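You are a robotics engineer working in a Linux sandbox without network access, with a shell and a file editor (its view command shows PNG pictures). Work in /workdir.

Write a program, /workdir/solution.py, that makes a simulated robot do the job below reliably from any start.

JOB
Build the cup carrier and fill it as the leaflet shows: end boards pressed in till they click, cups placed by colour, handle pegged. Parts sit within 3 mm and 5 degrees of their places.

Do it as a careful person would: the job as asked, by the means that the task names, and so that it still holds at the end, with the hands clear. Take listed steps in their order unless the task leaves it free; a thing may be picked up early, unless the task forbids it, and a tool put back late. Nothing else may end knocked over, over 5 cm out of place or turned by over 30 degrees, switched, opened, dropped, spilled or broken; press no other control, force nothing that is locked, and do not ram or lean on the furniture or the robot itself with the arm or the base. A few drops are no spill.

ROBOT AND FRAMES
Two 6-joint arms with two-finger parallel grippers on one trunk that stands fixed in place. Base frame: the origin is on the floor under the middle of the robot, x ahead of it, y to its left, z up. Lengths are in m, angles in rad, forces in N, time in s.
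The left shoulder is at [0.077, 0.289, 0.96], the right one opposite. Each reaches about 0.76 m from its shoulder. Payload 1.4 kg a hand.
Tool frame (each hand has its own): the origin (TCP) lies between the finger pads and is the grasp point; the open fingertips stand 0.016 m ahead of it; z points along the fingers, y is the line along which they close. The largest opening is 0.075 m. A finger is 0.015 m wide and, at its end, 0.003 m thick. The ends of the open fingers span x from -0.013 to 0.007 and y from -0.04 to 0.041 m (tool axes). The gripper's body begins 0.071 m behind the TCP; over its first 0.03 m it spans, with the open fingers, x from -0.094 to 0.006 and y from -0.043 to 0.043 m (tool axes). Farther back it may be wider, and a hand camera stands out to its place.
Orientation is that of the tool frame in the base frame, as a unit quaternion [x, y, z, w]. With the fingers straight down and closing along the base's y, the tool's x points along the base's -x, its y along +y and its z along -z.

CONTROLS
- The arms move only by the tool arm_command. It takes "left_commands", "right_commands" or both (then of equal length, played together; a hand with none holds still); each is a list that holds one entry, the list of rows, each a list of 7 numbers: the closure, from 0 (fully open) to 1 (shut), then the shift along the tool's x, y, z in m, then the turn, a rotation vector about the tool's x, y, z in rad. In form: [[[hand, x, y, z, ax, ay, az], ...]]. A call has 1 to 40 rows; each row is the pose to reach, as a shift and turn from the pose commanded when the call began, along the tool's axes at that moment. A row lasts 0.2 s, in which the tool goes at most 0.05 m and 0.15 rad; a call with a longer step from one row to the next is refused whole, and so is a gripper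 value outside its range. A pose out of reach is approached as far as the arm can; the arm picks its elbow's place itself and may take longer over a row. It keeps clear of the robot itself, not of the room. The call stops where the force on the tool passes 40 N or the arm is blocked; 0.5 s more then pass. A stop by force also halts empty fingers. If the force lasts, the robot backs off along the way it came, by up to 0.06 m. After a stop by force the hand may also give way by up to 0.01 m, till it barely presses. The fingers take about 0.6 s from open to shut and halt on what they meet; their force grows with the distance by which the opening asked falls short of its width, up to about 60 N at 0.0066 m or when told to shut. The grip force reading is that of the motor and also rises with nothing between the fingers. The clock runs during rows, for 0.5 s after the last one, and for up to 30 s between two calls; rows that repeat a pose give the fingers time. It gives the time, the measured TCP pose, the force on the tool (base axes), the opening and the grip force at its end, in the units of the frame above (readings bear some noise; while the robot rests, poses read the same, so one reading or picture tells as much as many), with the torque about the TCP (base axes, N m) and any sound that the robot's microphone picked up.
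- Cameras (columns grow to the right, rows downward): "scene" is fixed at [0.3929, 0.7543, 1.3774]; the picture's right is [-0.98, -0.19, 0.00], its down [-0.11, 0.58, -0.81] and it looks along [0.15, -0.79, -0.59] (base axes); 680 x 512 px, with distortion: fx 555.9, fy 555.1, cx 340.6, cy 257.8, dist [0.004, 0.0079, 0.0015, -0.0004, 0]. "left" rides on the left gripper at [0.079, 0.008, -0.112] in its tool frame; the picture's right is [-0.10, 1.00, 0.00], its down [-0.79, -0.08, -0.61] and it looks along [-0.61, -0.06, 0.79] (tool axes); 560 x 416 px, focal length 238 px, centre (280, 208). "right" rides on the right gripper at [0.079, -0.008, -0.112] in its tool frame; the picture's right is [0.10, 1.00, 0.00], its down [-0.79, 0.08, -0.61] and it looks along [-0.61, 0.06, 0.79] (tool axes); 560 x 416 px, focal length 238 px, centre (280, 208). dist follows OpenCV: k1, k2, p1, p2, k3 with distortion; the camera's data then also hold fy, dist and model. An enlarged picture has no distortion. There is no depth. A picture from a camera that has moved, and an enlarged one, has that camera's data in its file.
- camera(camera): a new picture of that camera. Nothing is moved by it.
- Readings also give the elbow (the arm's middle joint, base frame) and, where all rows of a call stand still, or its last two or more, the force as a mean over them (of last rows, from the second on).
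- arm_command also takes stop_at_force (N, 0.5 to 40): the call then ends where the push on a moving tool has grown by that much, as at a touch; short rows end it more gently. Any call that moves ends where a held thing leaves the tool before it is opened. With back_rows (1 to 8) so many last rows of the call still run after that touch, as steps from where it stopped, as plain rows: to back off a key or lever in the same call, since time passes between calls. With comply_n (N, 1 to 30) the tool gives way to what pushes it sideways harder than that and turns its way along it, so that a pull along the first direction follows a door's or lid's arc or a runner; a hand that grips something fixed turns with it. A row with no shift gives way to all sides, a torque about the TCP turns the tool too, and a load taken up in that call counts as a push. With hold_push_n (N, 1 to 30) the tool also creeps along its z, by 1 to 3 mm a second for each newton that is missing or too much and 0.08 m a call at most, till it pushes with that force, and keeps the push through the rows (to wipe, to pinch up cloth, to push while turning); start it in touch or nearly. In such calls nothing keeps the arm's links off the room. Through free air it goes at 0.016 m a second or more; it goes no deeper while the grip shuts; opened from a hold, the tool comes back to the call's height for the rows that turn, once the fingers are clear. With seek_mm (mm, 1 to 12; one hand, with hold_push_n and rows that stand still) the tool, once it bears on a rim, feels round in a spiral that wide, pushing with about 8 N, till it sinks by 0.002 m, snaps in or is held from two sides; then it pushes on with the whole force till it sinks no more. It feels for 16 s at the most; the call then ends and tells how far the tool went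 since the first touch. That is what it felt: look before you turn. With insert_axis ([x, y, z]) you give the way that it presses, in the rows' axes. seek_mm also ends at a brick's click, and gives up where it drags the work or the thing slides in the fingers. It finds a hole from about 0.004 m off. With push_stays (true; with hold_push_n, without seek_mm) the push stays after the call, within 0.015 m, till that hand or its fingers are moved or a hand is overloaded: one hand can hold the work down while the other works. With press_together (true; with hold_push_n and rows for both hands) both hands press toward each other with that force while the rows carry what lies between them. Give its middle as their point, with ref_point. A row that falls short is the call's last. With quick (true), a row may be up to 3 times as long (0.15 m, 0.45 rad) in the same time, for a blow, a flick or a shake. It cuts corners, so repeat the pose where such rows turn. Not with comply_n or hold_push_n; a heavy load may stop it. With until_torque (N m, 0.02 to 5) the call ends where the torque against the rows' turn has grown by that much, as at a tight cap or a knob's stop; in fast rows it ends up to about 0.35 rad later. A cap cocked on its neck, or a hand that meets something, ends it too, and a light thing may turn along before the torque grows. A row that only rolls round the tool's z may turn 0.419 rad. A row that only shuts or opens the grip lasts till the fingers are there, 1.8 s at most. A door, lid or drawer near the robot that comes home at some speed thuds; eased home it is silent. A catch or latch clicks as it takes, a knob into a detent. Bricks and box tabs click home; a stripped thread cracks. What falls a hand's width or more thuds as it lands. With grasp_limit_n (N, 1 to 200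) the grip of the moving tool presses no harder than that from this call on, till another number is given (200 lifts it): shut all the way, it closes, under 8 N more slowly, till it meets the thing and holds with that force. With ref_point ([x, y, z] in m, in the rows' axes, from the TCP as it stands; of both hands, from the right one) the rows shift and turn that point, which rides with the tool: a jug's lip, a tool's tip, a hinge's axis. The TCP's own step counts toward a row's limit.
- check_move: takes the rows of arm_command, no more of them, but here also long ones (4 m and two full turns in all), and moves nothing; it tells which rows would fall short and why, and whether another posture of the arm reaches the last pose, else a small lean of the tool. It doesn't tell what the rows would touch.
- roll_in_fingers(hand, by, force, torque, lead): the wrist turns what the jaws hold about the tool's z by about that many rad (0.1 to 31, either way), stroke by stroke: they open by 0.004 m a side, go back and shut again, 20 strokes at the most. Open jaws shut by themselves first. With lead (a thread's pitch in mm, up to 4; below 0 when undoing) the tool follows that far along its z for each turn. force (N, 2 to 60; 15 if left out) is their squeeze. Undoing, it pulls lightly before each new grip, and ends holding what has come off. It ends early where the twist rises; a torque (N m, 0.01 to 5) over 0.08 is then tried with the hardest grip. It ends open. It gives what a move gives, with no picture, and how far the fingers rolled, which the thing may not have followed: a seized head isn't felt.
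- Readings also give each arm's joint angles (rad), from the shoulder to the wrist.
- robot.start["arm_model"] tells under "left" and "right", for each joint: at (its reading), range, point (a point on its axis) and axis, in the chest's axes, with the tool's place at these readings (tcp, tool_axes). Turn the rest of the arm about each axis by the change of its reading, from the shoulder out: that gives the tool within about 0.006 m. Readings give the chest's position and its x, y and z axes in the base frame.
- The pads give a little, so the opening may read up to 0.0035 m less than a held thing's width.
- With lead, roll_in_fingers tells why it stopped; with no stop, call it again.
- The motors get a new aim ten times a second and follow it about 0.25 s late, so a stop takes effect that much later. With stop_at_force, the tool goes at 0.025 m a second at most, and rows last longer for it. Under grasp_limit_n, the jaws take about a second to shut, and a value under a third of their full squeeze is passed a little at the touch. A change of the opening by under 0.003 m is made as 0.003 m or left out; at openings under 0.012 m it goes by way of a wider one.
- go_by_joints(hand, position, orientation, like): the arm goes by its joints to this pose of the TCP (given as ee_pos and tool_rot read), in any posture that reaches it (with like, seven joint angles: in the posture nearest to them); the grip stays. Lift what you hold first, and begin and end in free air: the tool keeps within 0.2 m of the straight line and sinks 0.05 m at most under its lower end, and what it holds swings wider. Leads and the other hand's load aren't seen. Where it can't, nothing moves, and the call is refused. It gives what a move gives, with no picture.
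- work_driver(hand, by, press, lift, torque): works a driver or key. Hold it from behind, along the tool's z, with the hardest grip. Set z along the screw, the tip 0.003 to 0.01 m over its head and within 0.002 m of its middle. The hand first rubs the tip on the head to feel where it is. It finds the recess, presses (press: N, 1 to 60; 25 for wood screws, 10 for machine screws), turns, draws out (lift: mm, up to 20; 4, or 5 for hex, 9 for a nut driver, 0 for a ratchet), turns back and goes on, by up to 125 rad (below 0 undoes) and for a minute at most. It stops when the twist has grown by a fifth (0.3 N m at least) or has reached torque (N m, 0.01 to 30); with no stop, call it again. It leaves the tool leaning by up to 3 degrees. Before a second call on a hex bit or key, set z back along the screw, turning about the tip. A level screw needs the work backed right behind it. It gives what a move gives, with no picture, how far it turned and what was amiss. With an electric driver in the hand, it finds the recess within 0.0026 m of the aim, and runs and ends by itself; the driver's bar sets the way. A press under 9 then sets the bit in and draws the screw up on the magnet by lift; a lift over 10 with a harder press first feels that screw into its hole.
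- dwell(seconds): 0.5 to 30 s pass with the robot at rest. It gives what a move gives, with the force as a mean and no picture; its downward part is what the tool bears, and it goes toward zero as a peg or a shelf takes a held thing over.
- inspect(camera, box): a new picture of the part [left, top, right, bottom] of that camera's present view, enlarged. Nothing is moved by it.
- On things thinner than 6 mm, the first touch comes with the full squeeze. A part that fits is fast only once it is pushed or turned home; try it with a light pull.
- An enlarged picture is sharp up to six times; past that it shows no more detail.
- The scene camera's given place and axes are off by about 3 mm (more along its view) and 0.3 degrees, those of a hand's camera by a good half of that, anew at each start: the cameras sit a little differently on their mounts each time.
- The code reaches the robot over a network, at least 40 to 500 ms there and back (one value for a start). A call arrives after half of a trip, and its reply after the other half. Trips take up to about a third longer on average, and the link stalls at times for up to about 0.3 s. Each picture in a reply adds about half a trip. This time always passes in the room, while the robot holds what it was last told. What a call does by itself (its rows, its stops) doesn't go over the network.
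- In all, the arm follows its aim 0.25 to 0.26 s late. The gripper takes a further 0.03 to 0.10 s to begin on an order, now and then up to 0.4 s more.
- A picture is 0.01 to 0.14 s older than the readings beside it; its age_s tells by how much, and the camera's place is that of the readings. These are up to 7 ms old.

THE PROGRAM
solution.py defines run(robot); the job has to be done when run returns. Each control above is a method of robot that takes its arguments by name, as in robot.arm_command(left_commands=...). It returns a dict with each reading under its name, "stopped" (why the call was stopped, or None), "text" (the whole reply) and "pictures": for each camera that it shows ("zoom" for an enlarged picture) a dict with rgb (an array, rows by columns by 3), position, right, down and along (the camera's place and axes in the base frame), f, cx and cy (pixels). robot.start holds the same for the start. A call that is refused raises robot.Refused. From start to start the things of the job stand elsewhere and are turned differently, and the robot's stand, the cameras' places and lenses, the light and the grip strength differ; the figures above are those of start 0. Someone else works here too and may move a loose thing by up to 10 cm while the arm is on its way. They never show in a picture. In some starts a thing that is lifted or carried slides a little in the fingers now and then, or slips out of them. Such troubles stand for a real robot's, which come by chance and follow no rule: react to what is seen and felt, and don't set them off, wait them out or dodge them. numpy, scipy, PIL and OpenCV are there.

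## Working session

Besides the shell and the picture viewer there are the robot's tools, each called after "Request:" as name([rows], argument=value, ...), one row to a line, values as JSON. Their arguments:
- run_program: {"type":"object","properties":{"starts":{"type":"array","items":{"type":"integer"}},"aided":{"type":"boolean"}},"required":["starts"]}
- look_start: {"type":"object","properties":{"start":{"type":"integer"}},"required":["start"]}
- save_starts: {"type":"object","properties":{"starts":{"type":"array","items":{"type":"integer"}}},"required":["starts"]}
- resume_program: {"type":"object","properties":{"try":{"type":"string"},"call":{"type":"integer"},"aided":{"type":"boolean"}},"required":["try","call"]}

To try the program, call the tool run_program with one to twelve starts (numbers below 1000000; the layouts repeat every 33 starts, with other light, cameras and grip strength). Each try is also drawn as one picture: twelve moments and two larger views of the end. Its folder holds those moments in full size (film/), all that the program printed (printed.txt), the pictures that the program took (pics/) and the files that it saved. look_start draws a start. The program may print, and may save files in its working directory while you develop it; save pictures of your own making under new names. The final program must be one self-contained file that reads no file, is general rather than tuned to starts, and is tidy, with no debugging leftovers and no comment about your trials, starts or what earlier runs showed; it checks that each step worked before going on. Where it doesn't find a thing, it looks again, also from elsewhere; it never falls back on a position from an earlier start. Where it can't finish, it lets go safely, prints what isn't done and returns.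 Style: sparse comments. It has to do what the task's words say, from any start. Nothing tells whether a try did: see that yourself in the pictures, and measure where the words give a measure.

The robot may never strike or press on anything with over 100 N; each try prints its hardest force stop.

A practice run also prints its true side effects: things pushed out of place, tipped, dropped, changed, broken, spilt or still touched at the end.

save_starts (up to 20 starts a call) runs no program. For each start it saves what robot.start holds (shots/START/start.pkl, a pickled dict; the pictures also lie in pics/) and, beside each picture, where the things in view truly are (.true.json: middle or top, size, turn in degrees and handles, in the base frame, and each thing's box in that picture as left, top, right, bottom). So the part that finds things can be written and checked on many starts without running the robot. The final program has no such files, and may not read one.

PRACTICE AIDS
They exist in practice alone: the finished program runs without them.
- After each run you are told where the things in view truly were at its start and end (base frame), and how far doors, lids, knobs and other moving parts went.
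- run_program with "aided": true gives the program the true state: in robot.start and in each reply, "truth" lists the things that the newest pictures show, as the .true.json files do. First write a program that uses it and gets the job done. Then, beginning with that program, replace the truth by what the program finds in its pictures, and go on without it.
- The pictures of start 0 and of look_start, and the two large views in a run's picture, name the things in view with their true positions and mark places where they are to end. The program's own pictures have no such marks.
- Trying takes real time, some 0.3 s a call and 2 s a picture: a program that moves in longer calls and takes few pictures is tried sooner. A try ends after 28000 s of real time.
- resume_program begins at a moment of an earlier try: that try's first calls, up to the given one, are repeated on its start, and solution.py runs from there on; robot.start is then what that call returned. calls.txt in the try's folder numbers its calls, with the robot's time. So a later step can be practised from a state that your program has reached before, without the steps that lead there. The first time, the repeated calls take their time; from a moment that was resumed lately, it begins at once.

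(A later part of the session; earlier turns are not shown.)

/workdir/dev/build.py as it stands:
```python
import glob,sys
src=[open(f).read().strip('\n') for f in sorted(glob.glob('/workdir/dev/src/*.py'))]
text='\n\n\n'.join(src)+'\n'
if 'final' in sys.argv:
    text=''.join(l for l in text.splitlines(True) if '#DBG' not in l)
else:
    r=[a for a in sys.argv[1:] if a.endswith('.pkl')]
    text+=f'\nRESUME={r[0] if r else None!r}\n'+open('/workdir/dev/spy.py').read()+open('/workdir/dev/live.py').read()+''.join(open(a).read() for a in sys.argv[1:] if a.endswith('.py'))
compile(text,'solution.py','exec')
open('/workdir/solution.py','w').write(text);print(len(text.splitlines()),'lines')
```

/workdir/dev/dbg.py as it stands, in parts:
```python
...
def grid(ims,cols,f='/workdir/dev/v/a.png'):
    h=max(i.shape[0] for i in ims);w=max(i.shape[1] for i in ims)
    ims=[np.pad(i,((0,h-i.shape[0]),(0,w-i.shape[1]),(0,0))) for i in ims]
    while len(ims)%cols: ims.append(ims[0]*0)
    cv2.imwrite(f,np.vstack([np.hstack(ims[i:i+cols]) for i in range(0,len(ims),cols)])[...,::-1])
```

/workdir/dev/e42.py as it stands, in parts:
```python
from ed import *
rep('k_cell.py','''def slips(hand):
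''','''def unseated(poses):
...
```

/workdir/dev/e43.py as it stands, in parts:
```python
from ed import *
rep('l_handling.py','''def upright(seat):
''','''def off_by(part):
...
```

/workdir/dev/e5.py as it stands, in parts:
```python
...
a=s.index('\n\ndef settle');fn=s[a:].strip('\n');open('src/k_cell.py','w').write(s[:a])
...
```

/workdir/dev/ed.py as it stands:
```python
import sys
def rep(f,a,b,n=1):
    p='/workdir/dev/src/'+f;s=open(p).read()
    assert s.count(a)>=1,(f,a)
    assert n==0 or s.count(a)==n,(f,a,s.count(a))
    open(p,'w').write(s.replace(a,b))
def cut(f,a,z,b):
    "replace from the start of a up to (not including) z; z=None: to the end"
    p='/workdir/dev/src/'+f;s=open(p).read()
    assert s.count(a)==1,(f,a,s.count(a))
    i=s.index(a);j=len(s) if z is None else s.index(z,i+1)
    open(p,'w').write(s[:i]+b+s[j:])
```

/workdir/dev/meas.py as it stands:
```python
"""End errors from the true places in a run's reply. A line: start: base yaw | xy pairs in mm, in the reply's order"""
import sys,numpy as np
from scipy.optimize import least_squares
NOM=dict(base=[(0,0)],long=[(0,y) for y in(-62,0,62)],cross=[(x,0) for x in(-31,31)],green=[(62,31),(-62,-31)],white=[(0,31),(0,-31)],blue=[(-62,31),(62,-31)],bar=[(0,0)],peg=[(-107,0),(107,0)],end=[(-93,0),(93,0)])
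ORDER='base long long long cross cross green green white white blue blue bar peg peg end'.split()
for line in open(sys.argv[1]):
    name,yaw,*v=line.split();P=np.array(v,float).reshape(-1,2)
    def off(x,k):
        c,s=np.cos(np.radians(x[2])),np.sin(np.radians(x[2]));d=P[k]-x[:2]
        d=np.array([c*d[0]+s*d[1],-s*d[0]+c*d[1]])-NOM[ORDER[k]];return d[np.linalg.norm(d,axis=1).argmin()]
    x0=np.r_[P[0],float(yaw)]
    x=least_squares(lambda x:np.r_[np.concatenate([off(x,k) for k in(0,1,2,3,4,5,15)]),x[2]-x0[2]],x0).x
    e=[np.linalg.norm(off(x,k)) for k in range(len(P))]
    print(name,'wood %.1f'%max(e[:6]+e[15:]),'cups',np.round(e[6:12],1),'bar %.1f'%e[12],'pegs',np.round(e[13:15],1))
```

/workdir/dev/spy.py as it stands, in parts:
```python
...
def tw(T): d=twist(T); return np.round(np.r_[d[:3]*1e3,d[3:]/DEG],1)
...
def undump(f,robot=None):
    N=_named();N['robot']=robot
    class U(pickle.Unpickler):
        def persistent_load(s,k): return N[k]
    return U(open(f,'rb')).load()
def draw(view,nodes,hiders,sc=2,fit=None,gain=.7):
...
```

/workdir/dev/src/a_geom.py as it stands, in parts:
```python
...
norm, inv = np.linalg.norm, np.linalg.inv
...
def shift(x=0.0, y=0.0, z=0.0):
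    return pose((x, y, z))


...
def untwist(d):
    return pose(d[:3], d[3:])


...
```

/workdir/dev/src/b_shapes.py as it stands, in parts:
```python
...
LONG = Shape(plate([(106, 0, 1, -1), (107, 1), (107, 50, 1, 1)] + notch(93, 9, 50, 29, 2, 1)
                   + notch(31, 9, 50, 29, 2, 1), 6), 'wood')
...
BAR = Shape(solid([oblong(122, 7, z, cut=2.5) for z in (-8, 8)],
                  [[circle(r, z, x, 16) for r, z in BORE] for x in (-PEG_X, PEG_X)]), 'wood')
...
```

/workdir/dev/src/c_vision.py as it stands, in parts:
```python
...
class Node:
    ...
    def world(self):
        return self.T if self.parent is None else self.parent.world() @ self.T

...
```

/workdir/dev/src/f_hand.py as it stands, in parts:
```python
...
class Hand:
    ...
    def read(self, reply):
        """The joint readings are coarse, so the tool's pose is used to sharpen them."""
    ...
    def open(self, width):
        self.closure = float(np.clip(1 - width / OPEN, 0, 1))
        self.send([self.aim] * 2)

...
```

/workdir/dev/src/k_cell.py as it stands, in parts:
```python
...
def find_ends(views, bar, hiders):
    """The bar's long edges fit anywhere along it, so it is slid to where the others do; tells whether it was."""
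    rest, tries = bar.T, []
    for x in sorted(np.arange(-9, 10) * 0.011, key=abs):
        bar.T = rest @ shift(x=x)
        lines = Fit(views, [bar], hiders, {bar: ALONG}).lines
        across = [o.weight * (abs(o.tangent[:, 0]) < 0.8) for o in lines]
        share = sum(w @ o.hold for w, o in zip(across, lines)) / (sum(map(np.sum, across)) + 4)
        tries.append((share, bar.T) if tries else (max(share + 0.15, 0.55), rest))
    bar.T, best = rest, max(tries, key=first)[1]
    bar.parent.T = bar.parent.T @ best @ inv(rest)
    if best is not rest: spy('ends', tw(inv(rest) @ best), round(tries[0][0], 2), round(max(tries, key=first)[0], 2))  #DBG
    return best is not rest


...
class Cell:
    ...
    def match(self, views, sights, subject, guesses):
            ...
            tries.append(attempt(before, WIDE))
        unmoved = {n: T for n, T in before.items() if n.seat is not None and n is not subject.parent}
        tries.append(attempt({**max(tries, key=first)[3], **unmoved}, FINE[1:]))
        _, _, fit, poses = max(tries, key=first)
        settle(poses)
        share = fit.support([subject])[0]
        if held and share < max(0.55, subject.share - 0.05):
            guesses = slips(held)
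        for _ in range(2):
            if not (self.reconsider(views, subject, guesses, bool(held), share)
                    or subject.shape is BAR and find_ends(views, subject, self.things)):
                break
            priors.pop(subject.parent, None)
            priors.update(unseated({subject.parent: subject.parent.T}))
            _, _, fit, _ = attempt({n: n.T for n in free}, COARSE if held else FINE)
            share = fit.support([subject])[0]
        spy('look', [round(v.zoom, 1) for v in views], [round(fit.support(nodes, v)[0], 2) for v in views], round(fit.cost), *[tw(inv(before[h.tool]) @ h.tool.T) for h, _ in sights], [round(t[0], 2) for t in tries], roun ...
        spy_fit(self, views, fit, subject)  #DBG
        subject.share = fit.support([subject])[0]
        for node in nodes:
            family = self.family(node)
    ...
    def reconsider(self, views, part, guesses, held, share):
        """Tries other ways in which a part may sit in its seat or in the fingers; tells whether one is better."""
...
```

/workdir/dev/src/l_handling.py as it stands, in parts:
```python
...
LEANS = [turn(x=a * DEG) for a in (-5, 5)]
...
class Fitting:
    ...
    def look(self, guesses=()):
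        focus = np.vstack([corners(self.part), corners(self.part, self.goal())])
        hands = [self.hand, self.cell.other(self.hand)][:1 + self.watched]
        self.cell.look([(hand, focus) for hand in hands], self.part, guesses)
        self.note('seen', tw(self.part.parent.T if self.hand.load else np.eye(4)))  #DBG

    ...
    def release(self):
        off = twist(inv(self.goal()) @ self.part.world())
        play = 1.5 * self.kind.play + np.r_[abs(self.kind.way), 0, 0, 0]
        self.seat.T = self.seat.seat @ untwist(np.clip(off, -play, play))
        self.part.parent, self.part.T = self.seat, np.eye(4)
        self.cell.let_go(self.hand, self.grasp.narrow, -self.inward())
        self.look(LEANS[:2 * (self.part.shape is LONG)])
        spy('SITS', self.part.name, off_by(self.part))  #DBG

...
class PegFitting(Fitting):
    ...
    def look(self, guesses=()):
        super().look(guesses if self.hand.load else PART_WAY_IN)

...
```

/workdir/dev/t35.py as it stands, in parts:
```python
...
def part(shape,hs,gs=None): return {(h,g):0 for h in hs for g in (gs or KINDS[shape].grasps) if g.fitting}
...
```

```bash
cd /workdir/dev; cat > e44.py <<'EOF'
from ed import *
rep('k_cell.py','''        for _ in range(2):
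            if not (self.reconsider(views, subject, guesses, bool(held), share)
                    or subject.shape is BAR and find_ends(views, subject, self.things)):
                break
''','''        for _ in range(2 + (subject.shape is BAR)):
            if not (subject.shape is BAR and find_ends(views, subject, self.things)
                    or self.reconsider(views, subject, guesses, bool(held), share)):
                break
''')
rep('l_handling.py','''        play = 1.5 * self.kind.play + np.r_[abs(self.kind.way), 0, 0, 0]
        self.seat.T = self.seat.seat @ untwist(np.clip(off, -play, play))
''','''        play, free = 1.5 * self.kind.play, np.r_[self.kind.way, 0, 0, 0]
        self.seat.T = self.seat.seat @ untwist(np.clip(off, -play - np.maximum(free, 0), play + abs(free)))
''')
rep('l_handling.py',"        self.look(LEANS[:2 * (self.part.shape is LONG)])\n","        self.look(LEANS if self.part.shape is LONG else [np.eye(4)])\n")
EOF
python e44.py; export OMP_NUM_THREADS=1; (timeout 570 python t127.py 0 > t127_0.txt 2>&1 &  timeout 570 python t127.py 1 > t127_1.txt 2>&1; wait); cut -d'|' -f1 t127_?.txt
```

```text
043_start122 f63>2 f-18>0 h-16>-12 
043_start124 f83>2 f60>4 h56>0 
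043_start126 f-85>-4 f15>7 h79>0 
043_start128 f-70>-4 f-28>-2 h56>0 
043_start131 f-37>-1 f-17>-14 h-24>-44 
043_start133 f64>3 f61>3 h-90>-0 
045_start137 f-89>-0 f64>1 h67>-0 
043_start123 f63>-0 f-18>-0 h-16>0 
043_start125 f83>1 f60>56 f56>54 h-85>-85 f15>14 f79>1 f-70>0 
043_start127 f-28>-29 f56>0 h-37>0 
043_start130 f-17>-14 f-24>-1 h64>-0 
043_start132 f61>-0 f-90>-0 h-89>0 
043_start134 f64>2 f67>6 h-25>0 
045_start144 f69>-0 f38>0 h51>0 
```

```bash
cd /workdir/dev; cat > t128.py <<'EOF'
from dbg import *
import dbg
ims=[]
for r,k,err in(('043_start131','h',-.024),('043_start122','h',-.016),('043_start125','h',-.085)):
    r='../runs/'+r;L=open(r+'/log.txt').read().splitlines();a=[int(l.split()[0]) for l in L if 'PLAN handle bar' in l];cnt=0
    for f in sorted(glob.glob(r+'/look*.pkl')):
        if int(f[-8:-4])<a[0]-30: continue
        job,views,sights,subject,guesses=undump(f);held=[h for h in job.hands if h.load is subject]
        if subject.shape is BAR and held:
            A=inv(held[0].tool.T)@subject.world()
            subject.parent.T=subject.parent.T@subject.T@shift(x=err)@inv(subject.T);subject.parent.seat=subject.parent.T
            fit=job.match(views,sights,subject,guesses);print(f,tw(inv(A)@inv(held[0].tool.T)@subject.world()))
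            if not cnt: ims+=[draw(v,None,None,1,fit) for v in (views+views)[:2]]
            cnt+=1
            if cnt>2:break
grid(ims,2)
EOF
OMP_NUM_THREADS=1 python t128.py | sed 's/np.float64//g' | cut -c1-170
```

```text
  . look [4.0, 1.6] [(0.78), (0.82)] 18 [ 1.2  0.6  0.5 -0.1 -0.  -0. ] [-0.7 -0.8 -0.3 -0.3 -0.5  0.1] [(1.1), (1.12), (1.13)] 0.67 [(0.58), (0.79)]
../runs/043_start131/look0710.pkl [-15.2   0.4   1.3   0.1   0.2   0.1]
  . ends [21.9 -0.1 -0.5  0.  -0.5  0.1] 0.74 0.75
  . look [4.0, 1.6] [(0.84), (0.83)] 8 [-0.2  0.8 -0.6 -0.2 -0.1  0.1] [ 0.6 -0.8 -0.  -0.1 -0.2 -0. ] [(1.13), (1.13), (1.13)] 0.84 [(0.83), (0.84)]
../runs/043_start131/look0713.pkl [-0.1  0.  -0.   0.1  0.   0. ]
  . ends [18.9 -0.1 -0.2 -0.  -0.2  0.1] 0.69 0.79
  . look [4.0, 1.6] [(0.84), (0.83)] 8 [ 0.3  0.1 -0.2  0.   0.   0. ] [-0.  -0.5  0.1 -0.1 -0.   0. ] [(1.14), (1.15), (1.16)] 0.84 [(0.84), (0.84)]
../runs/043_start131/look0716.pkl [-0.5 -0.   0.1 -0.1 -0.  -0. ]
  . look [1.8, 1.7] [(0.81), (0.81)] 9 [ 1.5  1.7 -0.3 -0.2  0.   0. ] [ 2.8  0.4  0.7 -0.   0.4  0.1] [(1.12), (1.2), (1.21)] 0.8 [(0.81), (0.78)]
../runs/043_start122/look0663.pkl [-11.7   0.6  -2.2  -0.5   0.3  -0.2]
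  . ends [12. -0.  0. -0.  0. -0.] 0.56 0.69
  . look [1.8, 1.7] [(0.87), (0.84)] 2 [-0.1  0.9  0.2 -0.2  0.  -0. ] [ 0.2 -0.5 -0.1  0.   0.1  0.1] [(1.14), (1.2), (1.19)] 0.87 [(0.87), (0.87)]
../runs/043_start122/look0666.pkl [-0.2 -0.1 -0.5 -0.9 -0.1  0. ]
  . ends [12.4  0.   0.   0.   0.   0. ] 0.55 0.64
  . look [1.8, 1.7] [(0.87), (0.84)] 2 [-0.3  0.3  0.6 -0.2 -0.  -0. ] [-0.1 -0.3 -0.  -0.  -0.   0.1] [(1.17), (1.22), (1.22)] 0.87 [(0.87), (0.87)]
../runs/043_start122/look0671.pkl [-0.1 -0.1 -0.2 -1.1 -0.1  0. ]
  . look [1.4] [(0.86)] 3 [ 0.  0.  0. -0.  0.  0.] [(1.29), (1.29), (1.28)] 0.86 [(0.86)]
../runs/043_start125/look0667.pkl [-83.7   0.6  -1.9   1.   -0.4  -0.2]
  . ends [84.1  0.  -0.2  0.  -0.3 -0.2] 0.55 0.81
  . look [3.4, 1.5] [(0.86), (0.84)] 9 [-0.7  0.3  0.9 -0.3  0.1  0.1] [-1.2 -0.9 -0.5 -0.  -0.7  0.4] [(1.1), (1.13), (1.12)] 0.86 [(0.86), (0.86)]
../runs/043_start125/look0688.pkl [ 0.8  0.1 -0.3 -0.3  0.  -0.2]
  . ends [83.2  0.   0.   0.  -0.1 -0.1] 0.55 0.81
  . look [3.4, 1.5] [(0.86), (0.83)] 4 [-0.3 -0.7 -0.5  0.2 -0.  -0. ] [ 0.6  0.3 -0.3  0.1 -0.2  0.1] [(1.13), (1.13), (1.13)] 0.86 [(0.86), (0.86)]
../runs/043_start125/look0691.pkl [-0.3  0.1  0.  -0.2  0.   0. ]
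```

View /workdir/dev/v/a.png

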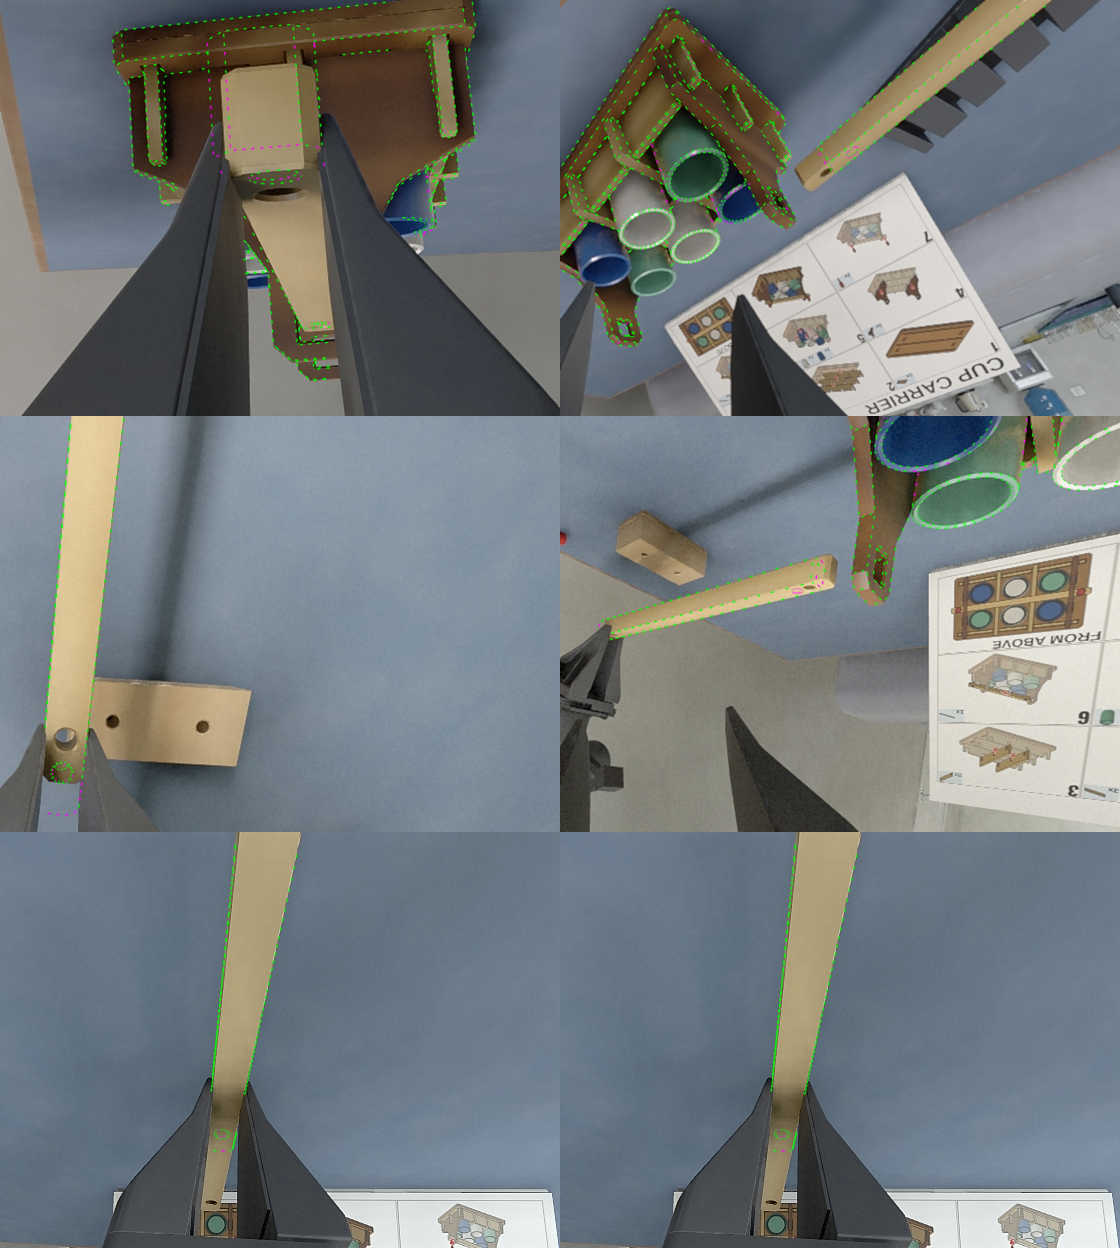

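```bash
cd /workdir/dev; python - <<'EOF'
from ed import *
rep('k_cell.py',"max(share + 0.15, 0.55)","max(share + 0.1, 0.52)")
EOF
python unused.py; awk 'length>120' ../solution.py | head; OMP_NUM_THREADS=1 timeout 400 python off2.py "[3]" 2>&1 | tail -4 | cut -c1-200; python build.py; cp -r src bak/src_046; cd ..; rm -f runs/0[34][0-2,4-9]_start{87,9?,120,129}/{look,find}*.pkl; rm -f runs/043_start12[2-6]/look0[0-5]*.pkl; du -sh runs
```

```text
2919 lines
bias 2060 {'depth'}
bring_home 2263 {'goes'}
attrs set()
undefined set()
 3 [0.52,-0.05,10] Ll4 [0.44,-0.08,85] RAKEr Ll4 Ll5 Xl5 ~Xl5 Xr3 [0.42,-0.04,85] El4 El6 cr3 cr4 cr7 cr2 cr3 ~cr1 cr5 ~Br4 Br7 pr6 pr9 (106s)
3061 lines
6.8G	runs
```

Request:
run_program(starts=[147,148,149,150,151,152,153,154,155,156,157,158], aided=true)

```text
start 147: the program ran to its end; ended at 1390 s after 799 calls; force stops 0; side effects: none; picture: runs/046_start147/film.png
truly, at the start (base frame, m): carrier base middle [0.598, -0.062, 0.737], turned -6.0 degrees; long slat middle [0.431, 0.289, 0.761], turned -4.0 degrees; long slat middle [0.428, 0.253, 0.761], turned -4.0 degrees; long slat middle [0.426, 0.217, 0.761], turned -4.0 degrees; cross slat middle [0.435, 0.361, 0.757], turned -94.0 degrees; cross slat middle [0.433, 0.325, 0.757], turned -94.0 degrees; tall tea cup middle [0.369, -0.203, 0.766], turned -72.0 degrees; tall tea cup middle [0.484, -0.299, 0.766], turned 1.0 degrees; tall tea cup middle [0.351, -0.333, 0.766], turned 116.0 degrees; tall tea cup middle [0.61, -0.212, 0.766], turned 2.0 degrees; tall tea cup middle [0.448, -0.224, 0.766], turned -20.0 degrees; tall tea cup middle [0.567, -0.285, 0.766], turned -10.0 degrees; handle bar middle [0.751, -0.356, 0.738], turned 36.0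 degrees; handle peg middle [0.427, -0.35, 0.737], turned -101.0 degrees; handle peg middle [0.591, -0.421, 0.737], turned -47.0 degrees; end board middle [0.44, 0.433, 0.805], turned -94.0 degrees
truly, at the end (base frame, m): carrier base middle [0.41, 0.0, 0.737], turned -96.0 degrees; long slat middle [0.41, 0.0, 0.761], turned -97.0 degrees; long slat middle [0.472, -0.007, 0.761], turned -97.0 degrees; long slat middle [0.349, 0.007, 0.761], turned -97.0 degrees; cross slat middle [0.406, -0.03, 0.765], turned -96.0 degrees; cross slat middle [0.413, 0.031, 0.765], turned -96.0 degrees; tall tea cup middle [0.434, -0.064, 0.78], turned 25.0 degrees; tall tea cup middle [0.387, 0.065, 0.78], turned 82.0 degrees; tall tea cup middle [0.38, 0.005, 0.78], turned -179.0 degrees; tall tea cup middle [0.442, -0.003, 0.78], turned 25.0 degrees; tall tea cup middle [0.372, -0.057, 0.78], turned 78.0 degrees; tall tea cup middle [0.447, 0.057, 0.78], turned 88.0 degrees; handle bar middle [0.41, 0.0, 0.857], turned 83.0 degrees; handle peg middle [0.422, 0.105, 0.866], turned 13.0 degrees; handle peg middle [0.397, -0.107, 0.866], turned 167.0 degrees; end board middle [0.421, 0.093, 0.806], turned -97.0 degrees
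the carrier is built, filled and pegged

start 148: the program ran to its end; ended at 2022 s after 979 calls; force stops 0; side effects: none; picture: runs/046_start148/film.png
truly, at the start (base frame, m): carrier base middle [0.468, -0.023, 0.737], turned 38.0 degrees; long slat middle [0.541, 0.246, 0.761], turned -26.0 degrees; long slat middle [0.525, 0.213, 0.761], turned -26.0 degrees; long slat middle [0.51, 0.181, 0.761], turned -26.0 degrees; cross slat middle [0.573, 0.31, 0.757], turned -116.0 degrees; cross slat middle [0.557, 0.278, 0.757], turned -116.0 degrees; tall tea cup middle [0.349, -0.199, 0.766], turned 83.0 degrees; tall tea cup middle [0.5, -0.35, 0.766], turned 6.0 degrees; tall tea cup middle [0.421, -0.276, 0.766], turned 17.0 degrees; tall tea cup middle [0.685, -0.069, 0.766], turned -170.0 degrees; tall tea cup middle [0.517, -0.214, 0.766], turned 6.0 degrees; tall tea cup middle [0.6, -0.263, 0.766], turned 42.0 degrees; handle bar middle [0.675, -0.261, 0.738], turned -83.0 degrees; handle peg middle [0.396, -0.433, 0.761], turned -33.0 degrees; handle peg middle [0.555, -0.41, 0.737], turned 2.0 degrees; end board middle [0.604, 0.375, 0.805], turned -116.0 degrees
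truly, at the end (base frame, m): carrier base middle [0.41, 0.0, 0.737], turned 83.0 degrees; long slat middle [0.472, -0.007, 0.761], turned -97.0 degrees; long slat middle [0.41, 0.0, 0.761], turned -97.0 degrees; long slat middle [0.349, 0.007, 0.761], turned 83.0 degrees; cross slat middle [0.406, -0.03, 0.765], turned -96.0 degrees; cross slat middle [0.414, 0.031, 0.765], turned -96.0 degrees; tall tea cup middle [0.387, 0.066, 0.78], turned 92.0 degrees; tall tea cup middle [0.434, -0.064, 0.78], turned 87.0 degrees; tall tea cup middle [0.38, 0.004, 0.78], turned 85.0 degrees; tall tea cup middle [0.442, -0.004, 0.78], turned -72.0 degrees; tall tea cup middle [0.372, -0.057, 0.78], turned 165.0 degrees; tall tea cup middle [0.45, 0.059, 0.78], turned 152.0 degrees; handle bar middle [0.41, 0.001, 0.857], turned 83.0 degrees; handle peg middle [0.397, -0.106, 0.866], turned 68.0 degrees; handle peg middle [0.423, 0.107, 0.866], turned 51.0 degrees; end board middle [0.4, -0.092, 0.806], turned -96.0 degrees
the long slat slipped out of the left hand
the white cup slid in the fingers
the carrier is built, filled and pegged

start 149: the program ran to its end; ended at 1654 s after 973 calls; force stops 0; side effects: none; picture: runs/046_start149/film.png
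truly, at the start (base frame, m): carrier base middle [0.464, -0.009, 0.737], turned 162.0 degrees; long slat middle [0.398, 0.274, 0.761], turned -22.0 degrees; long slat middle [0.385, 0.241, 0.761], turned -22.0 degrees; long slat middle [0.372, 0.207, 0.761], turned -22.0 degrees; cross slat middle [0.424, 0.341, 0.757], turned -112.0 degrees; cross slat middle [0.411, 0.308, 0.757], turned -112.0 degrees; tall tea cup middle [0.346, -0.175, 0.766], turned 151.0 degrees; tall tea cup middle [0.375, -0.305, 0.766], turned -76.0 degrees; tall tea cup middle [0.267, -0.345, 0.766], turned 53.0 degrees; tall tea cup middle [0.626, -0.171, 0.766], turned -1.0 degrees; tall tea cup middle [0.462, -0.219, 0.766], turned 23.0 degrees; tall tea cup middle [0.561, -0.369, 0.766], turned -109.0 degrees; handle bar middle [0.656, -0.384, 0.738], turned -93.0 degrees; handle peg middle [0.356, -0.47, 0.737], turned 51.0 degrees; handle peg middle [0.453, -0.467, 0.737], turned 142.0 degrees; end board middle [0.451, 0.408, 0.805], turned -112.0 degrees
truly, at the end (base frame, m): carrier base middle [0.373, 0.043, 0.737], turned 73.0 degrees; long slat middle [0.373, 0.043, 0.761], turned -107.0 degrees; long slat middle [0.313, 0.061, 0.761], turned -107.0 degrees; long slat middle [0.432, 0.025, 0.761], turned -107.0 degrees; cross slat middle [0.364, 0.013, 0.765], turned -107.0 degrees; cross slat middle [0.381, 0.073, 0.765], turned -107.0 degrees; tall tea cup middle [0.384, -0.024, 0.78], turned 167.0 degrees; tall tea cup middle [0.362, 0.111, 0.78], turned -35.0 degrees; tall tea cup middle [0.344, 0.053, 0.78], turned 170.0 degrees; tall tea cup middle [0.403, 0.034, 0.78], turned 12.0 degrees; tall tea cup middle [0.325, -0.009, 0.78], turned 80.0 degrees; tall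 tea cup middle [0.421, 0.094, 0.78], turned 6.0 degrees; handle bar middle [0.373, 0.042, 0.857], turned -107.0 degrees; handle peg middle [0.341, -0.059, 0.866], turned 164.0 degrees; handle peg middle [0.405, 0.145, 0.866], turned 156.0 degrees; end board middle [0.4, 0.132, 0.806], turned 73.0 degrees
the carrier is built, filled and pegged

start 150: the program ran to its end; ended at 1944 s after 1210 calls; force stops 0; side effects: none; picture: runs/046_start150/film.png
truly, at the start (base frame, m): carrier base middle [0.424, 0.07, 0.737], turned -71.0 degrees; long slat middle [0.376, 0.337, 0.761], turned 15.0 degrees; long slat middle [0.385, 0.303, 0.761], turned 15.0 degrees; long slat middle [0.395, 0.268, 0.761], turned 15.0 degrees; cross slat middle [0.357, 0.407, 0.757], turned -75.0 degrees; cross slat middle [0.367, 0.372, 0.757], turned -75.0 degrees; tall tea cup middle [0.302, -0.178, 0.766], turned -51.0 degrees; tall tea cup middle [0.399, -0.261, 0.766], turned 74.0 degrees; tall tea cup middle [0.299, -0.274, 0.766], turned -177.0 degrees; tall tea cup middle [0.535, -0.172, 0.766], turned 26.0 degrees; tall tea cup middle [0.45, -0.146, 0.766], turned 74.0 degrees; tall tea cup middle [0.546, -0.264, 0.766], turned 179.0 degrees; handle bar middle [0.599, -0.099, 0.738], turned 87.0 degrees; handle peg middle [0.337, -0.377, 0.737], turned 132.0 degrees; handle peg middle [0.533, -0.365, 0.737], turned 41.0 degrees; end board middle [0.339, 0.476, 0.805], turned -75.0 degrees
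truly, at the end (base frame, m): carrier base middle [0.518, 0.171, 0.737], turned 48.0 degrees; long slat middle [0.564, 0.129, 0.761], turned 47.0 degrees; long slat middle [0.518, 0.171, 0.761], turned 48.0 degrees; long slat middle [0.472, 0.213, 0.761], turned 48.0 degrees; cross slat middle [0.539, 0.194, 0.765], turned 47.0 degrees; cross slat middle [0.496, 0.148, 0.765], turned 47.0 degrees; tall tea cup middle [0.499, 0.103, 0.78], turned -30.0 degrees; tall tea cup middle [0.538, 0.239, 0.78], turned 167.0 degrees; tall tea cup middle [0.495, 0.193, 0.78], turned -114.0 degrees; tall tea cup middle [0.541, 0.151, 0.78], turned 73.0 degrees; tall tea cup middle [0.453, 0.147, 0.78], turned 121.0 degrees; tall tea cup middle [0.585, 0.195, 0.78], turned -89.0 degrees; handle bar middle [0.517, 0.171, 0.857], turned 48.0 degrees; handle peg middle [0.59, 0.25, 0.866], turned 138.0 degrees; handle peg middle [0.445, 0.091, 0.866], turned 119.0 degrees; end board middle [0.455, 0.103, 0.806], turned -132.0 degrees
the blue cup is not where it was
the handle bar does not go in
the handle bar slid in the fingers
the handle bar does not go in
the handle bar slid in the fingers
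the carrier is built, filled and pegged

start 151: the program ran to its end; ended at 1990 s after 1205 calls; force stops 0; side effects: none; picture: runs/046_start151/film.png
truly, at the start (base frame, m): carrier base middle [0.494, 0.006, 0.737], turned 5.0 degrees; long slat middle [0.503, 0.303, 0.761], turned 19.0 degrees; long slat middle [0.515, 0.269, 0.761], turned 19.0 degrees; long slat middle [0.527, 0.236, 0.761], turned 19.0 degrees; cross slat middle [0.479, 0.371, 0.757], turned -71.0 degrees; cross slat middle [0.491, 0.337, 0.757], turned -71.0 degrees; tall tea cup middle [0.359, -0.134, 0.766], turned -131.0 degrees; tall tea cup middle [0.43, -0.258, 0.766], turned -174.0 degrees; tall tea cup middle [0.368, -0.326, 0.766], turned 177.0 degrees; tall tea cup middle [0.617, -0.127, 0.766], turned -111.0 degrees; tall tea cup middle [0.504, -0.187, 0.766], turned 82.0 degrees; tall tea cup middle [0.602, -0.295, 0.766], turned -168.0 degrees; handle bar middle [0.67, 0.045, 0.738], turned -78.0 degrees; handle peg middle [0.387, -0.397, 0.737], turned 80.0 degrees; handle peg middle [0.459, -0.442, 0.737], turned 74.0 degrees; end board middle [0.455, 0.439, 0.805], turned -71.0 degrees
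truly, at the end (base frame, m): carrier base middle [0.531, -0.085, 0.737], turned 143.0 degrees; long slat middle [0.494, -0.135, 0.761], turned 143.0 degrees; long slat middle [0.568, -0.035, 0.761], turned 143.0 degrees; long slat middle [0.531, -0.085, 0.761], turned 143.0 degrees; cross slat middle [0.506, -0.067, 0.765], turned 143.0 degrees; cross slat middle [0.556, -0.104, 0.765], turned 143.0 degrees; tall tea cup middle [0.598, -0.097, 0.78], turned -155.0 degrees; tall tea cup middle [0.463, -0.073, 0.78], turned 134.0 degrees; tall tea cup middle [0.513, -0.109, 0.78], turned 169.0 degrees; tall tea cup middle [0.55, -0.059, 0.78], turned -120.0 degrees; tall tea cup middle [0.501, -0.024, 0.78], turned 42.0 degrees; tall tea cup middle [0.563, -0.148, 0.78], turned -176.0 degrees; handle bar middle [0.531, -0.087, 0.857], turned 143.0 degrees; handle peg middle [0.445, -0.023, 0.866], turned 55.0 degrees; handle peg middle [0.617, -0.15, 0.866], turned 148.0 degrees; end board middle [0.606, -0.141, 0.806], turned 143.0 degrees
the green cup is not where it was
the handle bar does not go in
the handle bar slid in the fingers
the carrier is built, filled and pegged

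start 152: the program ran to its end; ended at 1632 s after 835 calls; force stops 0; side effects: none; picture: runs/046_start152/film.png
truly, at the start (base frame, m): carrier base middle [0.387, 0.017, 0.737], turned 140.0 degrees; long slat middle [0.549, 0.283, 0.761], turned -2.0 degrees; long slat middle [0.548, 0.247, 0.761], turned -2.0 degrees; long slat middle [0.547, 0.211, 0.761], turned -2.0 degrees; cross slat middle [0.552, 0.355, 0.757], turned -92.0 degrees; cross slat middle [0.55, 0.319, 0.757], turned -92.0 degrees; tall tea cup middle [0.308, -0.162, 0.766], turned 8.0 degrees; tall tea cup middle [0.475, -0.233, 0.766], turned -4.0 degrees; tall tea cup middle [0.361, -0.256, 0.766], turned -64.0 degrees; tall tea cup middle [0.593, -0.161, 0.766], turned 4.0 degrees; tall tea cup middle [0.486, -0.16, 0.766], turned 8.0 degrees; tall tea cup middle [0.615, -0.243, 0.766], turned 123.0 degrees; handle bar middle [0.604, 0.054, 0.738], turned -107.0 degrees; handle peg middle [0.441, -0.283, 0.737], turned -123.0 degrees; handle peg middle [0.326, -0.367, 0.737], turned -119.0 degrees; end board middle [0.554, 0.427, 0.805], turned -92.0 degrees
truly, at the end (base frame, m): carrier base middle [0.387, 0.001, 0.737], turned 82.0 degrees; long slat middle [0.387, 0.001, 0.761], turned -98.0 degrees; long slat middle [0.448, -0.008, 0.761], turned -98.0 degrees; long slat middle [0.326, 0.009, 0.761], turned -98.0 degrees; cross slat middle [0.383, -0.03, 0.765], turned -98.0 degrees; cross slat middle [0.391, 0.032, 0.765], turned -98.0 degrees; tall tea cup middle [0.41, -0.064, 0.78], turned 77.0 degrees; tall tea cup middle [0.365, 0.068, 0.78], turned 33.0 degrees; tall tea cup middle [0.358, 0.006, 0.78], turned -12.0 degrees; tall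 tea cup middle [0.419, -0.004, 0.78], turned 27.0 degrees; tall tea cup middle [0.349, -0.055, 0.78], turned 46.0 degrees; tall tea cup middle [0.428, 0.059, 0.78], turned -141.0 degrees; handle bar middle [0.387, 0.001, 0.857], turned -98.0 degrees; handle peg middle [0.402, 0.106, 0.866], turned 15.0 degrees; handle peg middle [0.372, -0.105, 0.866], turned -168.0 degrees; end board middle [0.4, 0.093, 0.806], turned -98.0 degrees
the carrier is built, filled and pegged

start 153: the program ran to its end; ended at 2078 s after 1038 calls; force stops 0; side effects: none; picture: runs/046_start153/film.png
truly, at the start (base frame, m): carrier base middle [0.55, 0.009, 0.737], turned -15.0 degrees; long slat middle [0.517, 0.276, 0.761], turned 33.0 degrees; long slat middle [0.536, 0.246, 0.761], turned 33.0 degrees; long slat middle [0.556, 0.216, 0.761], turned 33.0 degrees; cross slat middle [0.477, 0.336, 0.757], turned -57.0 degrees; cross slat middle [0.497, 0.306, 0.757], turned -57.0 degrees; tall tea cup middle [0.439, -0.271, 0.766], turned -98.0 degrees; tall tea cup middle [0.518, -0.291, 0.766], turned 10.0 degrees; tall tea cup middle [0.4, -0.381, 0.766], turned -124.0 degrees; tall tea cup middle [0.634, -0.159, 0.766], turned -173.0 degrees; tall tea cup middle [0.496, -0.15, 0.766], turned -118.0 degrees; tall tea cup middle [0.736, -0.278, 0.766], turned 73.0 degrees; handle bar middle [0.736, -0.046, 0.738], turned 100.0 degrees; handle peg middle [0.468, -0.363, 0.737], turned -179.0 degrees; handle peg middle [0.625, -0.398, 0.737], turned 98.0 degrees; end board middle [0.437, 0.396, 0.805], turned -57.0 degrees
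truly, at the end (base frame, m): carrier base middle [0.456, -0.101, 0.737], turned -85.0 degrees; long slat middle [0.518, -0.096, 0.761], turned -85.0 degrees; long slat middle [0.394, -0.106, 0.761], turned -85.0 degrees; long slat middle [0.456, -0.101, 0.761], turned -85.0 degrees; cross slat middle [0.458, -0.132, 0.765], turned -85.0 degrees; cross slat middle [0.453, -0.07, 0.765], turned -85.0 degrees; tall tea cup middle [0.491, -0.161, 0.78], turned -30.0 degrees; tall tea cup middle [0.42, -0.042, 0.78], turned 91.0 degrees; tall tea cup middle [0.426, -0.102, 0.78], turned -29.0 degrees; tall tea cup middle [0.488, -0.099, 0.78], turned -138.0 degrees; tall tea cup middle [0.429, -0.164, 0.78], turned -21.0 degrees; tall tea cup middle [0.482, -0.036, 0.78], turned -175.0 degrees; handle bar middle [0.455, -0.101, 0.857], turned 95.0 degrees; handle peg middle [0.447, 0.005, 0.866], turned -8.0 degrees; handle peg middle [0.464, -0.207, 0.866], turned 119.0 degrees; end board middle [0.449, -0.008, 0.806], turned -86.0 degrees
the peg slipped out of the right hand
the carrier is built, filled and pegged

start 154: the program ran to its end; ended at 1598 s after 916 calls; force stops 0; side effects: none; picture: runs/046_start154/film.png
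truly, at the start (base frame, m): carrier base middle [0.44, 0.031, 0.737], turned -74.0 degrees; long slat middle [0.451, 0.301, 0.761], turned 13.0 degrees; long slat middle [0.459, 0.266, 0.761], turned 13.0 degrees; long slat middle [0.467, 0.231, 0.761], turned 13.0 degrees; cross slat middle [0.435, 0.371, 0.757], turned -77.0 degrees; cross slat middle [0.443, 0.336, 0.757], turned -77.0 degrees; tall tea cup middle [0.396, -0.233, 0.766], turned 111.0 degrees; tall tea cup middle [0.482, -0.24, 0.766], turned -21.0 degrees; tall tea cup middle [0.367, -0.346, 0.766], turned 45.0 degrees; tall tea cup middle [0.582, -0.207, 0.766], turned -29.0 degrees; tall tea cup middle [0.501, -0.143, 0.766], turned 2.0 degrees; tall tea cup middle [0.691, -0.256, 0.766], turned 115.0 degrees; handle bar middle [0.64, 0.063, 0.738], turned -96.0 degrees; handle peg middle [0.434, -0.425, 0.737], turned 62.0 degrees; handle peg middle [0.552, -0.383, 0.737], turned 178.0 degrees; end board middle [0.418, 0.441, 0.805], turned -77.0 degrees
truly, at the end (base frame, m): carrier base middle [0.379, -0.178, 0.737], turned -101.0 degrees; long slat middle [0.318, -0.166, 0.761], turned -101.0 degrees; long slat middle [0.379, -0.178, 0.761], turned -101.0 degrees; long slat middle [0.44, -0.19, 0.761], turned -101.0 degrees; cross slat middle [0.373, -0.209, 0.765], turned -101.0 degrees; cross slat middle [0.385, -0.147, 0.765], turned -101.0 degrees; tall tea cup middle [0.399, -0.244, 0.78], turned 161.0 degrees; tall tea cup middle [0.362, -0.111, 0.78], turned 13.0 degrees; tall tea cup middle [0.349, -0.173, 0.78], turned 109.0 degrees; tall tea cup middle [0.412, -0.184, 0.78], turned -8.0 degrees; tall tea cup middle [0.337, -0.232, 0.78], turned 110.0 degrees; tall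 tea cup middle [0.42, -0.123, 0.78], turned -163.0 degrees; handle bar middle [0.379, -0.179, 0.857], turned 79.0 degrees; handle peg middle [0.399, -0.073, 0.866], turned -17.0 degrees; handle peg middle [0.359, -0.284, 0.866], turned 156.0 degrees; end board middle [0.397, -0.087, 0.806], turned -101.0 degrees
the base is not where it was
the base is not where it was
the handle bar slid in the fingers
the carrier is built, filled and pegged

start 155: the program ran to its end; ended at 1915 s after 1199 calls; force stops 0; side effects: none; picture: runs/046_start155/film.png
truly, at the start (base frame, m): carrier base middle [0.476, 0.038, 0.737], turned -2.0 degrees; long slat middle [0.459, 0.317, 0.761], turned 5.0 degrees; long slat middle [0.462, 0.281, 0.761], turned 5.0 degrees; long slat middle [0.465, 0.245, 0.761], turned 5.0 degrees; cross slat middle [0.453, 0.389, 0.757], turned -85.0 degrees; cross slat middle [0.456, 0.353, 0.757], turned -85.0 degrees; tall tea cup middle [0.343, -0.149, 0.766], turned 138.0 degrees; tall tea cup middle [0.458, -0.24, 0.766], turned 8.0 degrees; tall tea cup middle [0.35, -0.23, 0.766], turned 92.0 degrees; tall tea cup middle [0.543, -0.182, 0.766], turned -129.0 degrees; tall tea cup middle [0.449, -0.147, 0.766], turned 91.0 degrees; tall tea cup middle [0.607, -0.309, 0.766], turned 172.0 degrees; handle bar middle [0.624, -0.057, 0.738], turned 88.0 degrees; handle peg middle [0.328, -0.433, 0.737], turned 101.0 degrees; handle peg middle [0.579, -0.422, 0.737], turned 81.0 degrees; end board middle [0.447, 0.461, 0.805], turned -85.0 degrees
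truly, at the end (base frame, m): carrier base middle [0.422, 0.033, 0.737], turned -122.0 degrees; long slat middle [0.475, 0.001, 0.761], turned -122.0 degrees; long slat middle [0.369, 0.066, 0.761], turned -122.0 degrees; long slat middle [0.422, 0.034, 0.761], turned -122.0 degrees; cross slat middle [0.406, 0.008, 0.765], turned -122.0 degrees; cross slat middle [0.439, 0.06, 0.765], turned -122.0 degrees; tall tea cup middle [0.428, 0.103, 0.78], turned -136.0 degrees; tall tea cup middle [0.415, -0.037, 0.78], turned 51.0 degrees; tall tea cup middle [0.395, 0.049, 0.78], turned 180.0 degrees; tall tea cup middle [0.449, 0.017, 0.78], turned -72.0 degrees; tall tea cup middle [0.363, -0.002, 0.78], turned 163.0 degrees; tall tea cup middle [0.481, 0.069, 0.78], turned -90.0 degrees; handle bar middle [0.422, 0.033, 0.857], turned 59.0 degrees; handle peg middle [0.365, -0.058, 0.866], turned 148.0 degrees; handle peg middle [0.478, 0.125, 0.866], turned 115.0 degrees; end board middle [0.373, -0.045, 0.806], turned -122.0 degrees
the carrier is built, filled and pegged

start 156: the program ran to its end; ended at 1672 s after 1004 calls; force stops 0; side effects: none; picture: runs/046_start156/film.png
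truly, at the start (base frame, m): carrier base middle [0.547, 0.041, 0.737], turned 105.0 degrees; long slat middle [0.446, 0.297, 0.761], turned 17.0 degrees; long slat middle [0.457, 0.262, 0.761], turned 17.0 degrees; long slat middle [0.467, 0.228, 0.761], turned 17.0 degrees; cross slat middle [0.425, 0.366, 0.757], turned -73.0 degrees; cross slat middle [0.436, 0.331, 0.757], turned -73.0 degrees; tall tea cup middle [0.348, -0.139, 0.766], turned 178.0 degrees; tall tea cup middle [0.463, -0.325, 0.766], turned 41.0 degrees; tall tea cup middle [0.366, -0.334, 0.766], turned -26.0 degrees; tall tea cup middle [0.557, -0.181, 0.766], turned -84.0 degrees; tall tea cup middle [0.424, -0.229, 0.766], turned -82.0 degrees; tall tea cup middle [0.636, -0.175, 0.766], turned 11.0 degrees; handle bar middle [0.692, -0.188, 0.738], turned -88.0 degrees; handle peg middle [0.383, -0.482, 0.737], turned 141.0 degrees; handle peg middle [0.586, -0.404, 0.761], turned -126.0 degrees; end board middle [0.404, 0.435, 0.805], turned -73.0 degrees
truly, at the end (base frame, m): carrier base middle [0.417, 0.027, 0.737], turned 105.0 degrees; long slat middle [0.357, 0.01, 0.761], turned -75.0 degrees; long slat middle [0.417, 0.027, 0.761], turned -75.0 degrees; long slat middle [0.477, 0.043, 0.761], turned -75.0 degrees; cross slat middle [0.425, -0.003, 0.765], turned -75.0 degrees; cross slat middle [0.408, 0.057, 0.765], turned -75.0 degrees; tall tea cup middle [0.464, -0.024, 0.78], turned -136.0 degrees; tall tea cup middle [0.371, 0.08, 0.78], turned 115.0 degrees; tall tea cup middle [0.388, 0.021, 0.78], turned 63.0 degrees; tall tea cup middle [0.447, 0.037, 0.78], turned -40.0 degrees; tall tea cup middle [0.405, -0.041, 0.78], turned 7.0 degrees; tall tea cup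 middle [0.432, 0.094, 0.78], turned -32.0 degrees; handle bar middle [0.417, 0.028, 0.857], turned 105.0 degrees; handle peg middle [0.389, 0.131, 0.866], turned 150.0 degrees; handle peg middle [0.444, -0.075, 0.866], turned -6.0 degrees; end board middle [0.392, 0.117, 0.806], turned -75.0 degrees
the carrier is built, filled and pegged

start 157: the program ran to its end; ended at 1457 s after 858 calls; force stops 0; side effects: none; picture: runs/046_start157/film.png
truly, at the start (base frame, m): carrier base middle [0.48, 0.007, 0.737], turned 3.0 degrees; long slat middle [0.46, 0.287, 0.761], turned -21.0 degrees; long slat middle [0.447, 0.254, 0.761], turned -21.0 degrees; long slat middle [0.434, 0.22, 0.761], turned -21.0 degrees; cross slat middle [0.485, 0.355, 0.757], turned -111.0 degrees; cross slat middle [0.473, 0.321, 0.757], turned -111.0 degrees; tall tea cup middle [0.308, -0.144, 0.766], turned -65.0 degrees; tall tea cup middle [0.449, -0.279, 0.766], turned -175.0 degrees; tall tea cup middle [0.358, -0.271, 0.766], turned 109.0 degrees; tall tea cup middle [0.57, -0.152, 0.766], turned 0.0 degrees; tall tea cup middle [0.411, -0.144, 0.766], turned -34.0 degrees; tall tea cup middle [0.541, -0.218, 0.766], turned 6.0 degrees; handle bar middle [0.634, -0.19, 0.738], turned 88.0 degrees; handle peg middle [0.392, -0.469, 0.737], turned 65.0 degrees; handle peg middle [0.568, -0.38, 0.737], turned 177.0 degrees; end board middle [0.511, 0.422, 0.805], turned -111.0 degrees
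truly, at the end (base frame, m): carrier base middle [0.406, 0.037, 0.737], turned -114.0 degrees; long slat middle [0.405, 0.037, 0.761], turned -114.0 degrees; long slat middle [0.349, 0.062, 0.761], turned -114.0 degrees; long slat middle [0.462, 0.011, 0.761], turned -114.0 degrees; cross slat middle [0.393, 0.009, 0.765], turned -114.0 degrees; cross slat middle [0.418, 0.065, 0.765], turned -114.0 degrees; tall tea cup middle [0.403, 0.107, 0.78], turned -132.0 degrees; tall tea cup middle [0.408, -0.031, 0.78], turned -124.0 degrees; tall tea cup middle [0.379, 0.05, 0.78], turned 145.0 degrees; tall tea cup middle [0.434, 0.024, 0.78], turned 7.0 degrees; tall tea cup middle [0.353, -0.006, 0.78], turned 2.0 degrees; tall tea cup middle [0.458, 0.08, 0.78], turned 60.0 degrees; handle bar middle [0.406, 0.038, 0.857], turned 66.0 degrees; handle peg middle [0.361, -0.059, 0.866], turned 156.0 degrees; handle peg middle [0.45, 0.136, 0.866], turned 150.0 degrees; end board middle [0.444, 0.122, 0.806], turned 66.0 degrees
the carrier is built, filled and pegged

start 158: the program ran to its end; ended at 1692 s after 883 calls; force stops 0; side effects: none; picture: runs/046_start158/film.png
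truly, at the start (base frame, m): carrier base middle [0.469, -0.042, 0.737], turned 152.0 degrees; long slat middle [0.553, 0.232, 0.761], turned 16.0 degrees; long slat middle [0.563, 0.197, 0.761], turned 16.0 degrees; long slat middle [0.572, 0.163, 0.761], turned 16.0 degrees; cross slat middle [0.533, 0.301, 0.757], turned -74.0 degrees; cross slat middle [0.543, 0.266, 0.757], turned -74.0 degrees; tall tea cup middle [0.395, -0.247, 0.766], turned -171.0 degrees; tall tea cup middle [0.489, -0.292, 0.766], turned -3.0 degrees; tall tea cup middle [0.371, -0.326, 0.766], turned 6.0 degrees; tall tea cup middle [0.582, -0.219, 0.766], turned 44.0 degrees; tall tea cup middle [0.477, -0.216, 0.766], turned -149.0 degrees; tall tea cup middle [0.572, -0.38, 0.766], turned -140.0 degrees; handle bar middle [0.653, -0.338, 0.738], turned 88.0 degrees; handle peg middle [0.469, -0.424, 0.737], turned 108.0 degrees; handle peg middle [0.573, -0.312, 0.737], turned -85.0 degrees; end board middle [0.513, 0.37, 0.805], turned -74.0 degrees
truly, at the end (base frame, m): carrier base middle [0.415, -0.016, 0.737], turned 93.0 degrees; long slat middle [0.477, -0.014, 0.761], turned -87.0 degrees; long slat middle [0.353, -0.019, 0.761], turned -87.0 degrees; long slat middle [0.415, -0.016, 0.761], turned -87.0 degrees; cross slat middle [0.417, -0.047, 0.765], turned -87.0 degrees; cross slat middle [0.414, 0.015, 0.765], turned -87.0 degrees; tall tea cup middle [0.448, -0.076, 0.78], turned -104.0 degrees; tall tea cup middle [0.382, 0.045, 0.78], turned 60.0 degrees; tall tea cup middle [0.386, -0.017, 0.78], turned 83.0 degrees; tall tea cup middle [0.447, -0.015, 0.78], turned 92.0 degrees; tall tea cup middle [0.388, -0.08, 0.78], turned -117.0 degrees; tall tea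 cup middle [0.443, 0.049, 0.78], turned -20.0 degrees; handle bar middle [0.415, -0.017, 0.857], turned -87.0 degrees; handle peg middle [0.41, 0.09, 0.866], turned -100.0 degrees; handle peg middle [0.421, -0.124, 0.866], turned -161.0 degrees; end board middle [0.411, 0.077, 0.806], turned -87.0 degrees
the green cup is not where it was
the carrier is built, filled and pegged
```

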